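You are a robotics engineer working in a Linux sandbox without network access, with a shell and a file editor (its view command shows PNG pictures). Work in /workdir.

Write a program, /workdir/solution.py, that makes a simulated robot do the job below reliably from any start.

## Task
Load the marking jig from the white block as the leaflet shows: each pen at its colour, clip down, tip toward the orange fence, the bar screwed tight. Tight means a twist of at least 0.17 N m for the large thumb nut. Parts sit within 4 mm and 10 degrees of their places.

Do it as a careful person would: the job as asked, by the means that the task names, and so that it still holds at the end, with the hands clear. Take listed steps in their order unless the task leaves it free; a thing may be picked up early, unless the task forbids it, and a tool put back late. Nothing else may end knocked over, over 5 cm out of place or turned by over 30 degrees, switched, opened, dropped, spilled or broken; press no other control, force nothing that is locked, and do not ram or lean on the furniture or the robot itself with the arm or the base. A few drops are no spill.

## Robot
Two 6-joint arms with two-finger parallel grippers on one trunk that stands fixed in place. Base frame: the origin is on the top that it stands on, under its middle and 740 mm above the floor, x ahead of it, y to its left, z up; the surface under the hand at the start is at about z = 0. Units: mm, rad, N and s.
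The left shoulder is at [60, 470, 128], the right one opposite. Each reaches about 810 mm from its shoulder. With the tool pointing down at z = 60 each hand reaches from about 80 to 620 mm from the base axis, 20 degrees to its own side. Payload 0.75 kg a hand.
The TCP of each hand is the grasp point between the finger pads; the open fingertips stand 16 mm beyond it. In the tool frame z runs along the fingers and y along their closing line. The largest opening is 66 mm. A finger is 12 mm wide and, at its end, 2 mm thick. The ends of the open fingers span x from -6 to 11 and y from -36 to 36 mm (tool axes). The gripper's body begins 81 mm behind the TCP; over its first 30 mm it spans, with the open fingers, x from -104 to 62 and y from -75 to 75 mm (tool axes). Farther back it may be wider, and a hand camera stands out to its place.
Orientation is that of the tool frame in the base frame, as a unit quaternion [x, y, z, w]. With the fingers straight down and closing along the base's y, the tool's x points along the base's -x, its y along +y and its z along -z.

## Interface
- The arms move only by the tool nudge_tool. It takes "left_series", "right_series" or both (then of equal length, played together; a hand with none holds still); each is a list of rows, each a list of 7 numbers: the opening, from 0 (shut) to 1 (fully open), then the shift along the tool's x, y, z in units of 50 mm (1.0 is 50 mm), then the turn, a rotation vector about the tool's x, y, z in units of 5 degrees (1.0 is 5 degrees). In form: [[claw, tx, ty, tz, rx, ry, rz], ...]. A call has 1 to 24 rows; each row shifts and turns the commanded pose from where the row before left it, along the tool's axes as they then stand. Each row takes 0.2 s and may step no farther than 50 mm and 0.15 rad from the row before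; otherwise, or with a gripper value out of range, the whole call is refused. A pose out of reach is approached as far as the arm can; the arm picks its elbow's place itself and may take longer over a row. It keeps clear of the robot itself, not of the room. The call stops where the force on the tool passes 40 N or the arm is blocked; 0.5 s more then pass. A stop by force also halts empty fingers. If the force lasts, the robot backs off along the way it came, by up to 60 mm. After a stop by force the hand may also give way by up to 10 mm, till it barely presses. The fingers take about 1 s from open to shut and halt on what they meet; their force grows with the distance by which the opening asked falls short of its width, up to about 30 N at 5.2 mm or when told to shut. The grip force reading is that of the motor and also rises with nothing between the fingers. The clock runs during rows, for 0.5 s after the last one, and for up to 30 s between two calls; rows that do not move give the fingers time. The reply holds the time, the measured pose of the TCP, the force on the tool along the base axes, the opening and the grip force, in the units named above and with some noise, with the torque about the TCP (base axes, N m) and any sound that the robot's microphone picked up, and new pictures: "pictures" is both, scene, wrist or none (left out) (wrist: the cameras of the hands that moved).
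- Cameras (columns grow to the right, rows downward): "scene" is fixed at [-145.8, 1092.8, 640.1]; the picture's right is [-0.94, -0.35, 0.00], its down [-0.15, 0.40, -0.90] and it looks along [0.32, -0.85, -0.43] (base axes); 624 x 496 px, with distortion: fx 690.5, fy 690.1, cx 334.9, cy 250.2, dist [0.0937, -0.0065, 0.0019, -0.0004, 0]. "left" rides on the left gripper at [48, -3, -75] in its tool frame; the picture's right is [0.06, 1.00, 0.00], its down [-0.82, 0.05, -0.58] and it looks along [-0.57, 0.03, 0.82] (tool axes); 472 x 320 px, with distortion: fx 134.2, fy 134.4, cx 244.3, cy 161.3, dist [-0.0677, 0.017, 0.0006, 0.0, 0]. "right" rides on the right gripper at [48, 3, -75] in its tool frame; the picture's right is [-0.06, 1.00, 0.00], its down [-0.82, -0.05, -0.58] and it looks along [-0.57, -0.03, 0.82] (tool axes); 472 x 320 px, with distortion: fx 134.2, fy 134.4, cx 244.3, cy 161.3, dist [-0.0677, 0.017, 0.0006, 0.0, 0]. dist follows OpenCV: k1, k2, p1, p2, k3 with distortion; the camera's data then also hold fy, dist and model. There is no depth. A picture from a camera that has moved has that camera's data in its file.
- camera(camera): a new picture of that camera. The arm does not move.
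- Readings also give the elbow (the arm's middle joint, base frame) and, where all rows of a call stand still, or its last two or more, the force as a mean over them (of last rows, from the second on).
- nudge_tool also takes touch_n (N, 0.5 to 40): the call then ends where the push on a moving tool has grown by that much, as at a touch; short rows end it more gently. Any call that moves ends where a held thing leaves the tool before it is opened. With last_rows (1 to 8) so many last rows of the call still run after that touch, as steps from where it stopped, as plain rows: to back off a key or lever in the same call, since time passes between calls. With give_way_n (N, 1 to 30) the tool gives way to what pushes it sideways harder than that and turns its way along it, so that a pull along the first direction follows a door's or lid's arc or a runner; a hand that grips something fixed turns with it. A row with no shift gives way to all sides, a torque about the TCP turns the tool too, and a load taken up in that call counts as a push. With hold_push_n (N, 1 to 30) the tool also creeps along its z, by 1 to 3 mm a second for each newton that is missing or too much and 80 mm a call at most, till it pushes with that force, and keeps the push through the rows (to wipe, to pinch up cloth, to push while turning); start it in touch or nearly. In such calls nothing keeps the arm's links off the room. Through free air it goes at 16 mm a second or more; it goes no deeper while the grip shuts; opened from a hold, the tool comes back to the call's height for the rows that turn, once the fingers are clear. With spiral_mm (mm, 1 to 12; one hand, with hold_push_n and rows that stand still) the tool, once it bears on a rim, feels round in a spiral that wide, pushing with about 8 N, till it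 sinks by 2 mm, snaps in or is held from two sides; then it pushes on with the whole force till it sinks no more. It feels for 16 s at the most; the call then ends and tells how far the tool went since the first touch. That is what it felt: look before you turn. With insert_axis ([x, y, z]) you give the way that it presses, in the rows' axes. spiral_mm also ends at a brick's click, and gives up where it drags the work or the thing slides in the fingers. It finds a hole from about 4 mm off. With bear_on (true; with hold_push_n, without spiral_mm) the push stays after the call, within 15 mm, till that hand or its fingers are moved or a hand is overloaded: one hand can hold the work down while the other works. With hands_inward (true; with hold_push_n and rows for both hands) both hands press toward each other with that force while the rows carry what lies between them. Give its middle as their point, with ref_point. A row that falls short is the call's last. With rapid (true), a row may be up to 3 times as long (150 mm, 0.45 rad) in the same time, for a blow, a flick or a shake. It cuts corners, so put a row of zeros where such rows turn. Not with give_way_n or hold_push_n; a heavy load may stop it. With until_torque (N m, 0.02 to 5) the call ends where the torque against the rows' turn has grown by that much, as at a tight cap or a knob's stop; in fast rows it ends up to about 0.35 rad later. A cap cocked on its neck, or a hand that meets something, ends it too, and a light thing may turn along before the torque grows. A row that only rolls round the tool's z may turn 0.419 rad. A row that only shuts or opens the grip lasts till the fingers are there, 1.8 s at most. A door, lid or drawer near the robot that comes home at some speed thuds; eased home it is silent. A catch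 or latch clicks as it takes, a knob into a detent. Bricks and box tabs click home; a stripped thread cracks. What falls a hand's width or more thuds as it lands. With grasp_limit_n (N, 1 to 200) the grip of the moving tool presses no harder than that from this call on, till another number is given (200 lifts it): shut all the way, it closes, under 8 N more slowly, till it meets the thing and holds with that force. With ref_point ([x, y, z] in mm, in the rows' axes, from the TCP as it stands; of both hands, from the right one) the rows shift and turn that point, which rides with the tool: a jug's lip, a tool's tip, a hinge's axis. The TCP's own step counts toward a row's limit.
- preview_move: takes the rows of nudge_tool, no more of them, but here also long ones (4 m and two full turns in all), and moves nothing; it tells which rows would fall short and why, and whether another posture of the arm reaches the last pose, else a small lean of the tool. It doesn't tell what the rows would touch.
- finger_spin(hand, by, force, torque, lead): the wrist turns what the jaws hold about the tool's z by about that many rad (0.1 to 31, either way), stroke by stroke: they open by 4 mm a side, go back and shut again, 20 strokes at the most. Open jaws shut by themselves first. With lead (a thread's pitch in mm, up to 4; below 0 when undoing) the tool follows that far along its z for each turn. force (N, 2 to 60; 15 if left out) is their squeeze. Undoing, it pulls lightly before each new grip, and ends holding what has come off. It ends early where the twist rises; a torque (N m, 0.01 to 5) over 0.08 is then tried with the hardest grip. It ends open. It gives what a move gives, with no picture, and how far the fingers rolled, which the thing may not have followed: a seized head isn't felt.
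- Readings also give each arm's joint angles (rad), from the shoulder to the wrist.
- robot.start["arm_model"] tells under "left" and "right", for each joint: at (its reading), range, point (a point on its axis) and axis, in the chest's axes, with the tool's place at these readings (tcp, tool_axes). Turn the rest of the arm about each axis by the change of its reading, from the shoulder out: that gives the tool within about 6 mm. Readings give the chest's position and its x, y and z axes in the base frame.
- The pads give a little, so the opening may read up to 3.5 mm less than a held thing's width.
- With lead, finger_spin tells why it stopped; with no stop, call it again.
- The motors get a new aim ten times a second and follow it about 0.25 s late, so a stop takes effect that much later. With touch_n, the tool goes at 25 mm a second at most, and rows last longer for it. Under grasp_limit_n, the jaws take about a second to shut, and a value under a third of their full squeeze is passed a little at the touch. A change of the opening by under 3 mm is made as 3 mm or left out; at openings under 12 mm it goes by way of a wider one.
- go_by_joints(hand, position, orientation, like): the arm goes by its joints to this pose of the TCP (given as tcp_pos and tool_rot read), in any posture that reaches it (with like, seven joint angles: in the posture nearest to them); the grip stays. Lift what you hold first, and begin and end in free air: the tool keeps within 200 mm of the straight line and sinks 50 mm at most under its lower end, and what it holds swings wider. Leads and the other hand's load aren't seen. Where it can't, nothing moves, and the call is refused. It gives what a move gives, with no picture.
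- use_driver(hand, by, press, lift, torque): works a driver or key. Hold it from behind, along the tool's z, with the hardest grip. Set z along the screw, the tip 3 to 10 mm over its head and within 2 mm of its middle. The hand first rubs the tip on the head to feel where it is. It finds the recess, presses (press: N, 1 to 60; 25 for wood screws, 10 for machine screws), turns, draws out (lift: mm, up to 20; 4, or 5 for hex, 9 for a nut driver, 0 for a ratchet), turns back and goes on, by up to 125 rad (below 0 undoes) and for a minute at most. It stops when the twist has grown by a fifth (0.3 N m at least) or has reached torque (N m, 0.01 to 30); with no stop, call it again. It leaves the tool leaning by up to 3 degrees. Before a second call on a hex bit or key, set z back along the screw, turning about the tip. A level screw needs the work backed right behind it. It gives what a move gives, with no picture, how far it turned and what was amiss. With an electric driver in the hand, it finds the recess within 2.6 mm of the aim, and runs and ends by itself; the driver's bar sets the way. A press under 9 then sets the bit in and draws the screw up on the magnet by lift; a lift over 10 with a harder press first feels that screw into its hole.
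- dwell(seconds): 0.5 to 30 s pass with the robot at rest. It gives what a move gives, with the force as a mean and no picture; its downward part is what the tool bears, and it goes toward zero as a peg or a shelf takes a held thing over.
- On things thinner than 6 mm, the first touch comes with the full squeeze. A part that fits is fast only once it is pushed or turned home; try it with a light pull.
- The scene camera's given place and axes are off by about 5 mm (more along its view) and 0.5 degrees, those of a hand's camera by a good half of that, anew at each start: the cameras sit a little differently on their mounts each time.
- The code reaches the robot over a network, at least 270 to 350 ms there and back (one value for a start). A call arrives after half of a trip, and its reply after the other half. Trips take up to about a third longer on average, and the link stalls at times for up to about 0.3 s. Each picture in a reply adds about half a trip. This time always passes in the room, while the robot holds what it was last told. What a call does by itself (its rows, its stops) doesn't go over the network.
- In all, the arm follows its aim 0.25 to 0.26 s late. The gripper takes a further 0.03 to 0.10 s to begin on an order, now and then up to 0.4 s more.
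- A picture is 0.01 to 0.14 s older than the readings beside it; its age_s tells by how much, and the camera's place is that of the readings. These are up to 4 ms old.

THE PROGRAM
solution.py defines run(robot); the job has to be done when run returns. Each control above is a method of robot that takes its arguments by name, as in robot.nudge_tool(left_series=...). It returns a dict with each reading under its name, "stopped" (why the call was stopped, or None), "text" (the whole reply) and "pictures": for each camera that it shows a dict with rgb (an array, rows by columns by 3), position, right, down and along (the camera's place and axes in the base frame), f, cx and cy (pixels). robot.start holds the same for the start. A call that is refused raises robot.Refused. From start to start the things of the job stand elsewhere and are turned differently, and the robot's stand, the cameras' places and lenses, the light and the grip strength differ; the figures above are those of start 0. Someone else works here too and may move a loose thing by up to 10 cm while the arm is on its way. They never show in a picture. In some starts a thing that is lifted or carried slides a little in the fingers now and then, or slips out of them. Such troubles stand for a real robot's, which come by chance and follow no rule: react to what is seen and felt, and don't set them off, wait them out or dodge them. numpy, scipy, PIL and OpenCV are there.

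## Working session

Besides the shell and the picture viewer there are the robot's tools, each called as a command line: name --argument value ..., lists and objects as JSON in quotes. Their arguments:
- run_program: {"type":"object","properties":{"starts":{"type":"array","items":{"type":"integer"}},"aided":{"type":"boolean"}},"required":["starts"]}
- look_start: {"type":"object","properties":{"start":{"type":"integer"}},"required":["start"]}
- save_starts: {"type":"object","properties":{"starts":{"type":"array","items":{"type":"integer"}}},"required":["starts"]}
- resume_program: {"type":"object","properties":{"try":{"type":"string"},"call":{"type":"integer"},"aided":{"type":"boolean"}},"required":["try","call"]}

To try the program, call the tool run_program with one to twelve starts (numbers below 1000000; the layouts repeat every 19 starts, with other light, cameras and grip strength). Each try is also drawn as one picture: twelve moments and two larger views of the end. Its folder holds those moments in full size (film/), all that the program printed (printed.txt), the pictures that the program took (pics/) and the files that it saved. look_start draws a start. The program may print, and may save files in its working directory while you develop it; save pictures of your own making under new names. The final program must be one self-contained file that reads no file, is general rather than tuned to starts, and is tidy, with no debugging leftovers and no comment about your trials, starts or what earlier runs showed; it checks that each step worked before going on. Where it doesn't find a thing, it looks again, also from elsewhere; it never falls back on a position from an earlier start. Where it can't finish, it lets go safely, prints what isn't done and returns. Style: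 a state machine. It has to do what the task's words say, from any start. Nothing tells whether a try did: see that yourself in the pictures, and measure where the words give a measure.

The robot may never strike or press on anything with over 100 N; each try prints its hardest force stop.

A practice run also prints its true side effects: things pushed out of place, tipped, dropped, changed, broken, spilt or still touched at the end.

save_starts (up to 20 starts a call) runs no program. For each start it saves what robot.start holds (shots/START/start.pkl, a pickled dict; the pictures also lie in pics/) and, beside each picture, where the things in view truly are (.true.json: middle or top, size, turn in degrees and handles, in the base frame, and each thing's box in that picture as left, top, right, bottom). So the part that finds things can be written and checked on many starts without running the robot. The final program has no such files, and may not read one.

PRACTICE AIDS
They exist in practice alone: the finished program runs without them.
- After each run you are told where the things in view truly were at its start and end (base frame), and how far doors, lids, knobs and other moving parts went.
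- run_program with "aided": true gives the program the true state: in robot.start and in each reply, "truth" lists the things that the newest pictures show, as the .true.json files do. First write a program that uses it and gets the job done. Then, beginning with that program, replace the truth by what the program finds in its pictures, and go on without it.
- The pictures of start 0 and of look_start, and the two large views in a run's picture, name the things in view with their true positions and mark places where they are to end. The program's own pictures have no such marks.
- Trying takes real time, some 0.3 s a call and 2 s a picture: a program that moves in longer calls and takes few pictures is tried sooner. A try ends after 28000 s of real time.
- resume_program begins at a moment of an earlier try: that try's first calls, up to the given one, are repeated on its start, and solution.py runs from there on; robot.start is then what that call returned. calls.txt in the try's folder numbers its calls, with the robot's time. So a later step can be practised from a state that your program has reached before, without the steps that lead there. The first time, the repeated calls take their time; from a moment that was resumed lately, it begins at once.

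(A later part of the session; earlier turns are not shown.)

```bash
cd /workdir && cat src/f_job.py
```

```text
# ----------------------------------------------------------------------------- the job

FIRST_VIEWS = {"left": (340, 150, 310), "right": (330, -260, 300)}
PARKING = {"left": Pose((260, 330, 300), DOWN), "right": Pose((250, -350, 300), DOWN)}
TABLE_VIEWS = [("right", 400, -170), ("right", 130, -180), ("left", 130, 100), ("left", 400, 60)]
PEN_VIEWS = [("left", 300, 60), ("left", 300, 240), ("right", 300, -130)] + TABLE_VIEWS
PEN_WIDTH, BAR_WIDTH, EDGE_WIDTH, NUT_WIDTH = 10.5, 19.5, 11.5, 23.3    # as the opening reads in a full grip
SNUG_TWIST, TIGHT_TWISTS = 0.12, (0.27, 0.22)           # the second is for fingers that slip at the first
PATIENCE = 10                                           # setbacks in a row before the job is given up


class Job:
    """The state machine: each state is a method that does one step and returns the next state."""

    def __init__(self, robot):
        self.robot, self.station = robot, Station()
        self.arms = {side: Arm(robot, side, self.station) for side in ("right", "left")}
        self.left = self.arms["left"]
        self.arm, self.thing = None, None       # who works on what
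        self.plan = None                        # what the states of one step hand on to each other
        self.pens_checked = False
        self.tight = set()
        self.setbacks, self.best = 0, 0

    def run(self):
        """Steps through the states. Whatever goes wrong in one leads to `recover`, and in the end to `give_up`."""
        state = self.wake_up
        while state:
            trace_state(self, state)
            try:
                state = state()
            except (Trouble, ArithmeticError, LookupError, ValueError, cv2.error) as trouble:
                trace_trouble(trouble)
                print(f"{state.__name__}: {trouble}")
                self.setbacks += 1
                state = self.recover if self.setbacks < PATIENCE else self.give_up

    # ---- helpers

    def other(self, arm):
        return self.arms["left" if arm.side == "right" else "right"]

    def park(self, arm):
        if np.linalg.norm(arm.pose().p - PARKING[arm.side].p) > 30:
            arm.swing(PARKING[arm.side])

    def use(self, arm):
        """Gives the station to this arm."""
        self.park(self.other(arm))
        self.arm = arm
        return arm

    def lose(self, thing, reason):
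        self.station.miss(thing)
        raise Trouble(reason)

    def pinch(self, thing, width):
        """Shuts the working hand on a loose thing; one that the fingers do not find is looked for anew."""
        try:
            self.arm.shut(width)
        except Trouble as trouble:
            self.lose(thing, trouble)

    def open_slots(self):
        slots = [slot for slot in range(len(SLOT_Y)) if not self.station.at("slot", slot)]
        return sorted(slots, key=lambda slot: (COLOURS.index(self.station.strip[slot]), -slot))

    def bar_in_the_way(self):
        points = [bar.pose.outer(y * Y) for bar in self.station.all("bar") for y in range(-160, 161, 20)]
        return any(WALL_X < x < FENCE_X - 10 and abs(y) < 130 for x, y, _ in points)

    def close_look(self, place, distance):
        """A picture of this place from the nearer arm that can take it."""
        for side in ("left", "right") if place[1] > -20 else ("right", "left"):
            for further in (0, 40, 80):
                self.arms[side].opening = FULL_OPENING
                if camera := self.use(self.arms[side]).overlook(place, distance + further):
                    return camera
        raise Trouble(f"no view of {place.round()}")

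    def nut_places(self, camera):
        """Where the picture shows nuts, apart from those on the studs and those printed on the leaflet."""
        camera, leaflet = copy.copy(camera), Solids([self.station.easel])
        for nut in self.station.all("nut"):
            for prism in nut.prisms() if nut.seat else []:
                camera.hide_prism(prism)
        return [place for place in rough_nuts(camera)
                if leaflet.clearance(np.linspace(place, camera.pose.p, 50)).min() > -5]

    def read_clip(self, hole):
        """Middle of the top of the pen in this hole and the heading of its clip; None if there is no pen."""
        arm, signs, tops, eye = self.left, np.zeros(360), [], HOLES[hole]
        arm.opening = 24
        for front in np.array([180, 135, 225, 95]) * DEG:
            if arm.ease(over(eye, 171, front, arm.mount.p)) < 0.02:
                continue
            for move in (arm.swing, arm.slide, arm.slide):
                move(over(eye, 171, front, arm.mount.p))
                camera = arm.look()
                roundness, top = pen_top(camera, hole)
                eye = leaning(hole, top, camera.pose.p[2]) * (1, 1, 0) if roundness > 0.5 else HOLES[hole]
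                if np.linalg.norm((camera.pose.p - eye)[:2]) < 4.5:
                    break
            if roundness < 0.5 and hole_is_empty(camera, hole):
                return None
            tops.append((roundness, top))
            signs += clip_signs(camera, leaning(hole, top, PEN_CLIP_Z)) * np.interp(roundness, (0.4, 0.75), (0.1, 1))
            rival = np.roll(signs, 180 - signs.argmax())[np.abs(np.arange(360) - 180) > 35].max()
            print("   top", hole, signs.argmax(), signs.max().round(2), rival.round(2), top - HOLES[hole], round(roundness, 2))
            if signs.max() > max(0.1, 3 * rival):
                break
        return max(tops, key=lambda top: top[0])[1] * (1, 1, 0), signs.argmax() * DEG

    # ---- states: what comes next

    def decide(self):
        """Picks the first step of the job that is still to be done."""
        station = self.station
        progress = len(self.tight) + sum(bool(thing.seat) and thing.seat[0] != "hole" for thing in station.things)
        if progress > self.best:
            self.setbacks, self.best = 0, progress
        if not all(arm.oriented for arm in self.arms.values()):
            return self.find_station
        if not station.strip:
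            return self.read_strip
        if any(pen.colour is None for pen in station.all("pen")):
            return self.read_block
        if station.unseen:
            return self.check_hole
        if not station.all("bar"):
            return self.survey
        if not station.at("studs", 0):
            if self.pens_checked or self.bar_in_the_way():
                return self.reach_for_bar
            return self.choose_pen if self.open_slots() else self.check_pens
        for side in self.arms:
            if side not in self.tight:
                self.plan = side
                return self.screw_nut if station.at("stud", side) else self.lift_nut
        return self.finish

    def recover(self):
        """Gets the hands free after a setback."""
        reply = self.left.call("dwell", seconds=1.5)
        for arm in self.arms.values():
            arm.note(reply)
            if arm.load and arm.width < 5:
                print(f"the {arm.load.kind} has slipped out of the {arm.side} hand")
                self.pens_checked = False
                if arm.load.kind == "nut" and np.linalg.norm((arm.pose().p - STUDS[arm.side])[:2]) < 10:
                    arm.leave(36, started_nut(arm.side), ("stud", arm.side))
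                else:
                    self.station.miss(arm.load)
                arm.load = None
            if arm.load:
                self.arm, self.thing = arm, arm.load
                return dict(pen=self.put_pen_aside if self.setbacks % 3 == 0 else self.return_pen,
                            bar=self.put_bar_aside, nut=self.hand_nut_over)[arm.load.kind]
        for arm in sorted(self.arms.values(), key=lambda arm: arm.pose().p[2]):
            if arm.oriented:
                arm.open(min(arm.width + 12, FULL_OPENING) if arm.opening == 0 else arm.opening)
                try:
                    self.park(arm)
                except Trouble:
                    arm.slide(arm.pose() @ Pose(-25 * Z), pace=6)
                    raise
        return self.decide

    def finish(self):
        for arm in self.arms.values():
            self.park(arm)
        print("The jig is loaded.")

    def give_up(self):
        """Lets go where things stay put, clears the hands and tells what is left."""
        for arm in self.arms.values():
            with contextlib.suppress(Trouble):
                if arm.load:
                    self.set_down(arm)
            with contextlib.suppress(Trouble):
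                arm.open(min(arm.width + 12, FULL_OPENING))
                self.park(arm)
        left = [f"slot {slot + 1}" for slot in range(len(SLOT_Y)) if not self.station.at("slot", slot)]
        left += [] if self.station.at("studs", 0) else ["the bar"]
        left += [f"the {side} nut" for side in self.arms if side not in self.tight]
        print("Not done:", ", ".join(left) or "clearing the hands")

    def set_down(self, arm):
        """Lowers the load, as it is held, onto whatever lies below it."""
        corners = arm.pose().outer(np.vstack([lattice(prism.corners, 8) for prism in arm.carried()]))
        drop = (corners[:, 2] - Solids(self.station.prisms()).heights(corners)).min()
        arm.slide(arm.pose().moved(-Z * drop), pace=6)
        arm.leave(arm.width + 10, arm.pose() @ arm.held)
        arm.slide(arm.pose().moved(Z * 40))

    # ---- states: getting to know the station

    def wake_up(self):
        for arm in self.arms.values():
            arm.fit_mount(Camera(self.robot.start["pictures"][arm.side]))
            arm.wake()
        self.station.things = [Thing("pen", standing(hole, 0), seat=("hole", hole)) for hole in range(len(HOLES))]
        return self.decide

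    def find_station(self):
        """Has each hand find the jig, from another place after each setback."""
        shift = 20 * self.setbacks * heading(2.4 * self.setbacks)
        lost = [arm for arm in self.arms.values() if not arm.oriented]
        for arm in lost:
            arm.travel([arm.reach(Pose(FIRST_VIEWS[arm.side] + shift, DOWN))])
        for arm in lost:
            arm.look()
        if not all(arm.oriented for arm in lost):
            raise Trouble("the jig is not in view")
        return self.decide

    def read_strip(self):
        """Reads the strip's colours until two views agree."""
        arm, readings = self.use(self.left), []
        for place in ((270, 40, 200), (280, 10, 210), (260, 60, 220), (290, 30, 240)):
            arm.swing(Pose(place, DOWN))
            camera, solids = arm.look(), Solids(self.station.prisms())
            colours = [strip_colour(camera, solids, slot) for slot in range(len(SLOT_Y))]
            if arm.located and None not in colours and colours in readings:
                self.station.strip = colours
                return self.decide
            readings.append(colours)
        raise Trouble("the colour strip is not clear")

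    def read_block(self):
        """Reads the pens' colours from the side, from further places until they match the strip."""
        arm, pens = self.use(self.left), [pen for pen in self.station.all("pen") if pen.colour is None]
        votes = {pen: [] for pen in pens}
        for x in (345, 324, 366, 303):
            arm.swing(Pose.from_axes((x, 255, 95), Z, (0, -1, -0.9)) @ Pose(-arm.mount.p - 160 * Z))
            camera, solids = arm.look(), Solids(self.station.prisms())
            for pen in pens:
                votes[pen] += filter(None, [barrel_colour(camera, solids, pen.seat[1])])
            colours = {pen: Counter(seen).most_common(1)[0][0] for pen, seen in votes.items() if seen}
            if Counter(colours.get(pen, pen.colour) for pen in self.station.all("pen")) == Counter(self.station.strip):
                break
        for pen in pens:
            pen.colour = colours.get(pen, "grey")
        print("   colours", self.station.strip, votes.values())
        return self.decide

    def survey(self):
        """Looks over the table for the easel and for all things whose place is not known."""
        station, views, known = self.station, [], len(self.station.things)
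        shift = 40 * min(self.setbacks, 1) * heading(2.4 * self.setbacks)
        for side, x, y in TABLE_VIEWS:
            self.arms[side].opening = FULL_OPENING
            views += filter(None, [self.use(self.arms[side]).overlook(shift + (x, y, 0), 340)])
        if views and not station.all("bar"):
            stripes = [(*rough_bar(camera, station.prisms(), 20), camera) for camera in views]
            score, pose, camera = max(stripes, key=lambda stripe: stripe[0])
            if score > 0.3:
                station.things.append(Thing("bar", locate_bar(camera, [pose], station.prisms()) or pose))
        for bar in station.all("bar"):
            station.easel = find_easel(views, bar.prisms()[:1]) or station.easel
        for place in itertools.chain(*map(self.nut_places, views)):
            if all(np.linalg.norm((nut.pose.p - place)[:2]) > 28 for nut in station.all("nut")):
                station.things.append(Thing("nut", upright(place * (1, 1, 0))))
        print("   survey", [(t.kind, t.pose.p.round()) for t in station.things if not t.seat], station.easel.corners[[0, 3]].round().tolist())
        if len(station.things) == known:
            raise Trouble("nothing new was found on the table")
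        return self.decide

    # ---- states: the pens

    def choose_pen(self):
        """Takes the pens in the leaflet's order. A stray or missing pen comes first, unless that keeps failing."""
        station, slots, pens = self.station, self.open_slots(), self.station.all("pen")
        strays = [pen for pen in pens if not pen.seat]
        taken = [pen.pose.outer(z * Z) for pen in strays for z in range(-70, 71, 10)]
        stock = [station.at("hole", hole) for hole in reversed(range(len(HOLES))) if station.at("hole", hole)]
        ready = [(slot, pen) for slot in slots for pen in stock if pen.colour == station.strip[slot]
                 and not any(WALL_X < x < FENCE_X and abs(y - SLOT_Y[slot]) < 16 for x, y, _ in taken)]
        if not ready or self.setbacks < 4:
            if strays:
                self.thing = max(strays, key=lambda pen: pen.pose.p[2])
                return self.lift_stray
            if len(pens) < len(SLOT_Y) or not ready or ready[0][0] != slots[0]:
                return self.search_pens
        slot, self.thing = ready[0]
        self.plan = (slot, *plan_pen(self.use(self.left), self.thing, slot))
        return self.turn_pen

    def turn_pen(self):
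        """Turns the pen in its hole until its clip points away from where the hand will come from."""
        arm, pen, (_, _, goal) = self.left, self.thing, self.plan
        axis = HOLES[pen.seat[1]]
        for _ in range(5):
            seen = self.read_clip(pen.seat[1])
            if seen is None:
                self.lose(pen, f"there is no pen in hole {pen.seat[1]}")
            top, clip = seen
            if abs(wrap(goal - clip)) < 7 * DEG:
                return self.lift_pen
< truncated lines 302-489 >
....2, 3))
        arm.slide(place(27), pace=4)
        arm.wriggle(place(15))
        arm.open(16)
        arm.leave(PEN_OPENING, standing(hole, 0), ("hole", hole))
        arm.slide(arm.pose() @ Pose(-35 * Z))
        return self.decide

    def put_pen_aside(self):
        """Lays the held pen on the free table, to take it anew."""
        arm = self.arm
        pose = plan_aside(arm, self.left)
        arm.swing(pose.moved(Z * 30))
        arm.slide(pose, pace=5)
        arm.leave(PEN_OPENING, pose @ arm.held)
        arm.slide(pose.moved(Z * 40))
        self.setbacks += 1
        return self.decide

    # ---- states: the bar

    def find_bar(self, bar):
        """Pose of the bar by close looks (None if it is not there), and whether a hole has shown that it lies flat."""
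        others, camera = self.station.prisms(but=bar), self.close_look(bar.pose.p, 240)
        score, rough = rough_bar(camera, others, bar.pose.p[2])
        guesses = [rough, along_bar(bar.pose)] if score > 0.3 else [along_bar(bar.pose)]
        flat = locate_bar(camera, guesses, others)
        edgeways = locate_bar(camera, [guess @ ON_EDGE for guess in guesses], others)
        pose = flat or guesses[0]
        ends = [pose.outer(way * 130 * Y) for way in (1, -1)]
        for end in sorted(ends, key=lambda end: -end[1] * np.sign(self.arm.pose().p[1] - pose.p[1])):
            with contextlib.suppress(Trouble):
                camera = self.close_look(end, 170)
                pose = locate_bar(camera, [pose], others, 0.5) or bar_at_rest(pose, Solids(others))
                if (shift := bar_shift(camera, pose, 50)) is not None:
                    print("   bar shift", shift)
                    pose = pose @ Pose(shift * Y)
                    return locate_bar(camera, [pose], others, 0.5) or pose, True
        return edgeways or flat or (bar_at_rest(rough, Solids(others)) if score > 0.5 else None), False

    def reach_for_bar(self):
        """Finds the bar and brings the open fingers over it; where a last look keeps failing, they feel for it."""
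        station, bar = self.station, self.station.all("bar")[0]
        pose, clear = self.find_bar(bar)
        if (clear and not self.open_slots() and np.linalg.norm(pose.minus(bar_seat(pose)) * (1, 1, 0, 0, 0, 150)) < 4
                and bar_on_studs(self.arm.look(), bar_seat(pose), station.prisms(but=bar))):
            bar.pose, bar.seat = bar_seat(pose), ("studs", 0)
            return self.decide
        for _ in range(3):
            if pose is None:
                self.lose(bar, "the bar is not where it was seen")
            bar.pose = pose
            plan = plan_bar(self.arms.values(), bar)
            if plan is None:
                self.lose(bar, "no grip for the bar")
            arm, style, opening = plan
            print("   bar plan", arm.side, np.array(style), opening)
            self.use(arm).opening = opening
            arm.swing((along_bar(bar.pose) @ rod_grip(*style)).moved(Z * 35))
            pose = locate_bar(arm.look(), [bar.pose, bar.pose @ ON_EDGE], station.prisms(but=bar), 0.5)
            steady = pose and np.linalg.norm(pose.minus(bar.pose) * (1, 1, 1, 50, 50, 50)) < 2.5
            if steady or self.setbacks > 1:
                bar.pose = pose if steady else bar.pose
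                self.thing, self.plan = bar, (style, clear and steady and style[4] == BAR_RISE)
                return self.lift_bar
        raise Trouble("the bar's place is not clear")

    def lift_bar(self):
        """Lifts the bar; unless it is known to lie flat and deep in the fingers, only to lay it aside."""
        arm, bar, (style, sure) = self.arm, self.thing, self.plan
        grasp = along_bar(bar.pose) @ rod_grip(*style)
        arm.slide(grasp, pace=6)
        arm.settle(grasp)
        arm.shut(BAR_WIDTH, EDGE_WIDTH)
        edgeways = arm.width < 16
        middle = Pose(4 * Z * (int(edgeways) - int(on_edge(bar.pose))))
        arm.take(bar, squared_grip(*style).inverse() @ (middle @ ON_EDGE if edgeways else middle))
        self.plan = bar_seat(bar.pose)
        if abs(style[1]) > BAR_BALANCE:
            return self.drag_bar
        arm.slide(arm.pose().moved(Z * 70), pace=8)
        return self.lay_bar if self.pens_checked and sure and not edgeways else self.put_bar_aside

    def drag_bar(self):
        """Pulls the bar by an end away from what keeps the fingers from its middle."""
        arm = self.arm
        try:
            arm.slide(arm.pose().moved(plan_drag(arm)), pace=3)
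        finally:
            arm.leave(30, arm.pose() @ arm.held)
            arm.slide(arm.pose().moved(Z * 40))
        raise Trouble("the bar had to be dragged clear")

    def watch_bar(self, holder, watcher):
        """Finds how the bar lies in the fingers: the holding hand sees its middle, the other hand one end."""
        camera, others, fits = holder.look(), self.station.prisms(), []
        for pitch in (0, -3, 3, -6, 6, -9, 9):
            start = holder.pose() @ holder.held @ rotation(X, pitch * DEG)
            prior = own_spread(start, (0.6, 0.3, 0.8), (0.9, 0.5, 0.6))
            pose, match = locate_thing(camera, BAR, start, others, prior, 12)
            fits.append((match.good - 0.05 * (pitch != 0) - 0.005 * abs(pitch), pose, match))
        good, pose, match = max(fits, key=lambda fit: fit[0])
        print("   watch", pose.minus(holder.pose() @ holder.held) / [1, 1, 1, DEG, DEG, DEG], round(good, 2), "at", pose.p)
        camera = watcher.look()
        shift = bar_shift(camera, pose, 30)
        if good < 0.33 or shift is None:
            raise Trouble("the bar does not lie in the fingers as it should")
        prior = 4 * match.cov + own_spread(pose, (0.1, 1.2, 0.2), (0.2, 0.1, 0.02))
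        pose, match = locate_thing(camera, BAR, pose @ Pose(shift * Y), others, prior, 8)
        print("   watch", shift, round(match.good, 2), "at", pose.p)
        holder.held = holder.pose().inverse() @ pose

    def lay_bar(self):
        """Threads the held bar onto both studs and lets it down."""
        arm, seat = self.arm, self.plan
        watcher = self.other(arm)

        def place(rise):
            return seat.moved(Z * rise) @ arm.held.inverse()

        arm.swing(place(45))
        arm.look()
        arm.slide(place(32), pace=4)
        watcher.opening = FULL_OPENING
        watcher.swing(Pose(STUDS[watcher.side] + (45, 0, 135), DOWN))
        for _ in range(4):
            self.watch_bar(arm, watcher)
            arm.slide(place(29), pace=3)
            arm.settle(place(29), (0.6, 0.6, 1.5), (0.6, 1.2, 0.2))
            arm.slide(place(24), pace=2)
            arm.wriggle(place(12))
            arm.slide(place(1), pace=3)
            height = arm.pose().outer(arm.held.p)[2] - seat.p[2]
            print("   bar height", height.round(1), arm.reply[arm.side + "_ft_force"])
            if height < 5:
                break
            arm.slide(arm.pose().moved(Z * 42), pace=5)
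        else:
            raise Trouble("the bar does not go onto the studs")
        arm.leave(30, seat, ("studs", 0))
        arm.slide(arm.pose().moved(Z * 50))
        if any(bar_on_studs(looker.look(), seat, self.station.prisms(but=self.thing)) for looker in (arm, watcher)):
            return self.decide
        self.thing.seat = None
        raise Trouble("the bar does not lie on the studs")

    def put_bar_aside(self):
        """Lays the held bar down flat, to take it anew."""
        arm = self.use(self.arm)
        arm.slide(arm.pose().moved(Z * 25), pace=6)
        flat, pose = plan_bar_aside(arm)
        arm.swing(pose.moved(Z * 30))
        arm.slide(pose, pace=5)
        arm.leave(arm.width + 7, flat)
        arm.slide(pose @ Pose(-25 * Z), pace=5)
        return self.decide

    # ---- states: the nuts

    def lift_nut(self):
        """Takes a nut: straight, by the stud's own arm, if it can; else in any way, to hand it over."""
        station, own = self.station, self.arms[self.plan]
        nuts = [nut for nut in station.all("nut") if not nut.seat]
        if not nuts:
            return self.survey
        nut = min(nuts, key=lambda nut: own.chain.sign * nut.pose.p[1])
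        for _ in range(3):
            camera = self.close_look(nut.pose.p, 170)
            places = [place for place in self.nut_places(camera) if np.linalg.norm((place - nut.pose.p)[:2]) < 30]
            place = min(places, key=lambda place: np.linalg.norm(place - nut.pose.p), default=nut.pose.p)
            if np.linalg.norm((place - nut.pose.p)[:2]) < 12:
                break
            nut.pose = Pose(place, nut.pose.R)
        pose = nut_from_above(camera, place, Solids(station.prisms(but=nut)))
        if pose is None or not places and pose.R[2, 2] < 0.9:
            self.lose(nut, "the nut is not where it was seen")
        if nut.pose.R[2, 2] < -0.9 and pose.R[2, 2] > 0.9:
            pose = Pose(pose.p, nut.pose.R)
        nut.pose = pose
        arm, grasp, opening, straight = plan_nut(own, self.other(own), nut)
        self.use(arm).opening = opening
        print("   nut plan", pose.p, pose.R[:, 2], arm.side, straight, grasp.R[:, 2], grasp.R[:, 0], arm.opening)
        arm.swing(grasp @ Pose(-40 * Z))
        grasp = grasp.moved(self.follow_nut(arm.look(), nut))
        arm.slide(grasp.moved(Z * 7), pace=6)
        arm.settle(grasp.moved(Z * 7), (1, 1, 3))
        arm.slide(grasp, pace=3)
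        arm.settle(grasp, (1.5, 1.5, 2), tries=3)
        self.pinch(nut, NUT_WIDTH)
        camera, held = arm.look(), grasp.inverse() @ nut.pose
        if straight:
            self.follow_nut(camera, nut)
            if nut_is_flipped(camera, nut.pose.p + NUT_HALF * Z):
                nut.pose = nut.pose @ rotation(X, np.pi)
                raise Trouble("the nut stands on its head")
        self.thing = nut
        arm.take(nut, Pose(arm.pose().inner(nut.pose.p) * (1, straight, 1), held.R))
        arm.slide(arm.pose().moved(Z * 45), pace=10)
        return self.set_nut if straight else self.hand_nut_over

    def follow_nut(self, camera, nut):
        """Corrects the place of a nut by its hole, if that faces up; returns the correction."""
        if abs(nut.pose.R[2, 2]) < 0.9:
            return np.zeros(3)
        hole = nut_hole(camera, nut.pose.p + NUT_HALF * Z)
        if hole is None:
            self.lose(nut, "the nut is no longer there")
        shift = hole - NUT_HALF * Z - nut.pose.p
        print("   nut shift", shift)
        nut.pose = nut.pose.moved(shift)
        return shift

    def hand_nut_over(self):
        """Sets the held nut down on the table, as upright as it can, where the stud's own arm can take it."""
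        arm = self.use(self.arm)
        arm.slide(arm.pose().moved(Z * 12), pace=6)
        pose, after = plan_handover(arm, self.arms[self.plan])
        print("   handover", after.p, after.R[:, 2], pose.R[:, 2])
        arm.swing(pose.moved(Z * 30))
        arm.look()
        arm.slide(pose, pace=5)
        arm.leave(38, after)
        arm.slide(pose.moved(Z * 45))
        return self.decide

    def watch_nut(self, arm):
        """Makes sure that the nut has not slid in the fingers."""
        camera = arm.look()
        top = arm.pose().outer(arm.held.p - NUT_HALF * Z)
        hole = nut_hole(camera, top)
        print("   hole in hand", None if hole is None else hole - top)
        if hole is None or np.linalg.norm(hole - top) > 1.2:
            raise Trouble("the nut has slid in the fingers")

    def set_nut(self):
        """Sets the nut on its stud, where it sinks by the length of the thread's lead-in."""
        arm = self.arm
        seat = started_nut(arm.side).p

        def place(rise):
            return Pose(seat + Z * rise - DOWN @ arm.held.p, DOWN)

        arm.swing(place(30))
        self.watch_nut(arm)
        for attempt in range(6):
            aside = 0.8 * min(attempt // 2, 1) * heading(2.4 * attempt)
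            arm.slide(place(11).moved(aside), pace=4)
            self.watch_nut(arm)
            arm.settle(place(9).moved(aside), (0.5, 0.5, 1.5), tries=8)
            arm.slide(place(0).moved(aside), pace=3)
            miss = arm.pose().outer(arm.held.p) - seat
            print("   nut on", miss)
            if miss[2] < 2.5:
                self.watch_nut(arm)
                arm.roll(arm.chain.sign * (2.7 * arm.chain.sign - arm.q[5]), 0.3)
                arm.leave(36, started_nut(arm.side), ("stud", arm.side))
                return self.screw_nut
        raise Trouble("the nut does not go onto the stud")

    def gauge_nut(self, arm, nut):
        """Measures how high the nut stands on its stud."""
        for _ in range(3):
            height = nut_on_stud(arm.look(), STUDS[arm.side])
            print("   height", height, nut.pose.p[2])
            if height and height < NUT_STARTED_Z + 3:
                nut.pose = Pose(STUDS[arm.side] + Z * max(height, NUT_HOME_Z))
                return
            arm.roll(-0.8 * np.sign(arm.q[5]) * arm.chain.sign, 0.4)
        self.lose(nut, f"the nut is not on the {arm.side} stud")

    def screw_nut(self):
        """Runs the nut down stroke by stroke, slowly near the end, and tightens it."""
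        arm = self.use(self.arms[self.plan])
        nut, sign = self.station.at("stud", arm.side), arm.chain.sign
        arm.opening = 36
        if np.linalg.norm(arm.pose().p - nut.pose.p) > 20:
            arm.swing(Pose(nut.pose.p + 40 * Z, DOWN))
            self.gauge_nut(arm, nut)
            arm.slide(Pose(nut.pose.p + SCREW_DEPTH * Z, DOWN), pace=6)
        snug, slipped = False, False
        for stroke in range(16):
            arm.roll((-1.0 if snug else -2.8) - sign * arm.q[5], 0.4)
            if stroke % 4 == 0 or snug:
                self.gauge_nut(arm, nut)
            arm.settle(Pose.from_axes(nut.pose.p + SCREW_DEPTH * Z, arm.pose().R[:, 0], -Z))
            arm.steady()
            arm.shut(NUT_WIDTH)
            start = arm.q[5]
            if snug:
                free = arm.roll(1.2, 0.04, until_torque=TIGHT_TWISTS[slipped])
                slipped = slipped or free
            else:
                stride = 0.4 if nut.pose.p[2] > NUT_HOME_Z + 1.2 else 0.12
                free = arm.roll(2.8 - sign * start, stride, until_torque=SNUG_TWIST)
            turns = sign * (arm.q[5] - start) / (2 * np.pi)
            nut.pose = Pose(nut.pose.p - Z * min(turns, nut.pose.p[2] - NUT_HOME_Z))
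            print("   stroke", stroke, snug, free, round(turns, 3), nut.pose.p[2].round(2), arm.pose().p - STUDS[arm.side], arm.width, arm.reply[arm.side + "_torque"])
            arm.open(36)
            if snug and not free:
                break
            snug = not free
        else:
            raise Trouble("the nut does not get tight")
        if nut.pose.p[2] > NUT_HOME_Z + 2:
            raise Trouble("the nut jams above the bar")
        self.tight.add(arm.side)
        arm.slide(arm.pose().moved(Z * 50))
        return self.decide


def run(robot):
    Job(robot).run()
```

```bash
cd /workdir && sed -n 298,492p src/f_job.py
```

```text
                self.lose(pen, f"there is no pen in hole {pen.seat[1]}")
            top, clip = seen
            if abs(wrap(goal - clip)) < 7 * DEG:
                return self.lift_pen
            step = np.clip(wrap(goal - clip), -125 * DEG, 125 * DEG)
            front = max((clip, clip + np.pi), key=lambda angle: min(0.3, arm.ease(
                *[over(axis, 137, angle + share * step) for share in np.linspace(0, 1, 12)])) - 0.01 * np.cos(angle))
            arm.swing(over(top, 171, front))
            arm.slide(over(top, 137, front), pace=8)
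            arm.settle(over(top, 137, front), (2, 2, 3), (3, 3, 3))
            arm.shut(PEN_WIDTH, force=12)
            arm.slide(over(axis, 137, front + step))
            arm.open(24)
            arm.slide(over(axis, 171, front + step))
        raise Trouble("the pen's clip does not come round")

    def lift_pen(self):
        """Makes sure of the pen's colour, takes it from the side and draws it out of the block."""
        arm, pen, (_, grip, clip) = self.left, self.thing, self.plan
        stand = standing(pen.seat[1], clip)
        grasp = stand @ grip.inverse()
        arm.opening = PEN_OPENING
        arm.swing(grasp @ Pose(-35 * Z))
        colour = barrel_colour(arm.look(), Solids(self.station.prisms()), pen.seat[1])
        if colour not in (None, pen.colour):
            pen.colour = colour
            raise Trouble(f"the pen in hole {pen.seat[1]} is {colour}")
        arm.slide(grasp, pace=8)
        arm.settle(grasp, (1.2, 1.2, 2))
        arm.shut(PEN_WIDTH)
        arm.look()
        arm.take(pen, grip.moved((arm.pose().inner(stand.p) - grip.p) * (1, 0, 1)))
        arm.slide(arm.pose().moved(Z * 55), pace=10)
        return self.lay_pen

    def check_hold(self, arm, sure=True):
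        """Looks at the held pen; tells whether it has slid, and then takes note of how it lies."""
        camera = arm.look()
        pose, match = locate_held_pen(camera, arm.pose() @ arm.held, arm.load.colour, arm.pose().R[:, 2], sure)
        step = (arm.pose().inverse() @ pose).minus(arm.held) * (1, 0, 1, 0, 1, 0)
        print("   hold", step[:3], round(step[4] / DEG, 1), round(match.good, 2))
        if match.good < 0.45:
            raise Trouble("the pen does not lie in the fingers as it should")
        slid = np.linalg.norm(step[:3]) > 1.5 or abs(step[4]) > 3 * DEG
        if slid:
            arm.held = arm.held.nudged(step)
        return slid

    def lay_pen(self):
        """Lays the held pen in its slot."""
        arm, slot = self.left, self.plan[0]

        def place(rise):
            return lying(slot).moved(Z * rise) @ arm.held.inverse()

        arm.swing(place(32))
        self.check_hold(arm)
        for _ in range(3):
            arm.slide(place(14), pace=5)
            arm.settle(place(14), (0.8, 1.3, 3))
            if not self.check_hold(arm):
                break
        if not roomy(arm.obstacles(), 18, place(0), -2.5):
            raise Trouble("the pen has slid too far to be laid down")
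        arm.settle(place(14), (0.9, 1.5, 3))
        arm.slide(place(0), pace=4)
        arm.leave(18, lying(slot), ("slot", slot))
        arm.slide(place(40))
        self.check_seat(self.thing)
        return self.decide

    def check_seat(self, pen):
        """Makes sure from right above that the pen lies deep in its slot."""
        arm, slot = self.left, pen.seat[1]
        for rise in (15, -8, 0):
            pose, seated = pen_in_slot(arm.look(), slot, pen.colour)
            if seated:
                return
            arm.slide(arm.pose().moved(Z * rise))
        if pose is None:
            self.lose(pen, f"the pen is not in slot {slot + 1}")
        pen.pose, pen.seat = pose, None
        raise Trouble(f"the pen does not lie right in slot {slot + 1}")

    def check_pens(self):
        """Looks over the row once more, before the bar covers it."""
        arm, doubted = self.use(self.left), self.station.all("pen")
        arm.opening = 18
        for middle in (2, 7):
            arm.swing(slot_view(arm, middle))
            camera = arm.look()
            doubted = [pen for pen in doubted
                       if abs(pen.seat[1] - middle) > 2 or not pen_in_slot(camera, pen.seat[1], pen.colour)[1]]
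        for pen in doubted:
            arm.swing(slot_view(arm, pen.seat[1]))
            self.check_seat(pen)
        self.pens_checked = True
        return self.decide

    def check_hole(self):
        """Looks whether a lost pen has fallen into a hole."""
        station, hole = self.station, max(self.station.unseen)
        self.use(self.left)
        try:
            if station.missing() and self.read_clip(hole):
                station.things.append(Thing("pen", standing(hole, 0), station.missing()[0], ("hole", hole)))
        finally:
            station.unseen.discard(hole)
        return self.decide

    def search_pens(self):
        """Looks for a missing pen wherever it may lie."""
        station, pens = self.station, self.station.all("pen")
        if len(pens) == len(SLOT_Y):
            for pen in pens:
                pen.colour = None if pen.seat[0] == "hole" else pen.colour
            raise Trouble("the pens' colours do not match the strip")
        shift = 30 * (self.setbacks > 1) * heading(2.4 * self.setbacks)
        for side, x, y in PEN_VIEWS:
            self.arms[side].opening = FULL_OPENING
            camera = self.use(self.arms[side]).overlook(shift + (x, y, 0), 290)
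            for colour in sorted(set(station.missing())) if camera else []:
                for score, stripe in rough_pens(camera, station.prisms(), colour, camera.pose.p, 220):
                    if self.doubt(colour) < 2 * score + 0.8 and (pen := self.inspect(stripe.p, colour)):
                        station.things.append(pen)
                        return self.decide
        station.unseen = set(station.free_holes())
        raise Trouble("a pen is missing")

    def doubt(self, colour):
        """How clearly a stray pen has to show; shadows and the jig's teeth can look like the untinted ones."""
        return (1.6 if colour in ("grey", "black") else 1.1) - 0.08 * self.setbacks

    def inspect(self, place, colour):
        """A pen of this colour that a close look shows about this place, if there is one."""
        best = self.doubt(colour), None
        with contextlib.suppress(Trouble):
            camera, prisms = self.close_look(place, 180), self.station.prisms()
            for score, stripe in rough_pens(camera, prisms, colour, place, 100):
                good, pose = find_pen(camera, stripe, colour, Solids(prisms))
                known = any(np.linalg.norm((pen.pose.p - pose.p)[:2]) < 6 and pen.pose.p[2] > pose.p[2] - 6
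                            for pen in self.station.all("pen"))
                clearness = 2 * score + good + which_way(camera, pose) - 0.2
                if good > 0.45 and clearness > best[0] and not known and lying_colour(camera, pose) == colour:
                    best = clearness, Thing("pen", pose, colour)
        return best[1]

    def lift_stray(self):
        """Picks up a pen that lies where it should not."""
        pen = self.thing
        for _ in range(3):
            plan = plan_stray(self.arms.values(), pen)
            if plan is None:
                self.lose(pen, f"no grip for the {pen.colour} pen")
            arm, style, opening = plan
            print("   stray plan", arm.side, np.array(style), opening)
            self.use(arm).opening = opening
            arm.swing((along_pen(pen.pose) @ rod_grip(*style)).moved(Z * 40))
            good, pose = find_pen(arm.look(), along_pen(pen.pose), pen.colour, Solids(self.station.prisms(but=pen)))
            if good < 0.55:
                self.lose(pen, f"the {pen.colour} pen is not where it was seen")
            step, pen.pose = along_pen(pose).minus(along_pen(pen.pose)), pose
            if np.linalg.norm(step * (1, 1, 1, 50, 50, 50)) < 5:
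                break
        else:
            self.lose(pen, f"the place of the {pen.colour} pen is not clear")
        grasp = along_pen(pose) @ rod_grip(*style)
        arm.slide(grasp.moved(Z * 14), pace=8)
        arm.settle(grasp.moved(Z * 14), (1.5, 1.5, 3))
        arm.slide(grasp, pace=4)
        self.pinch(pen, PEN_WIDTH + 1.5)
        held = grasp.inverse() @ pose
        arm.take(pen, Pose(held.p * (1, 0, 1), held.R))
        arm.slide(grasp.moved(Z * 40), pace=8)
        return self.return_pen

    def return_pen(self):
        """Stands the held pen in a free hole, where its clip can be seen and turned."""
        arm = self.arm
        self.check_hold(arm, sure=False)
        plan = plan_return(arm)
        if plan is None:
            return self.put_pen_aside
        stand, hole = plan

        def place(rise):
            return stand.moved(Z * rise) @ arm.held.inverse()

        arm.swing(place(55))
        self.check_hold(arm, sure=False)
        arm.slide(place(47), pace=4)
        arm.settle(place(47), (1.2, 1.2, 3))
        arm.slide(place(27), pace=4)
        arm.wriggle(place(15))
        arm.open(16)
```

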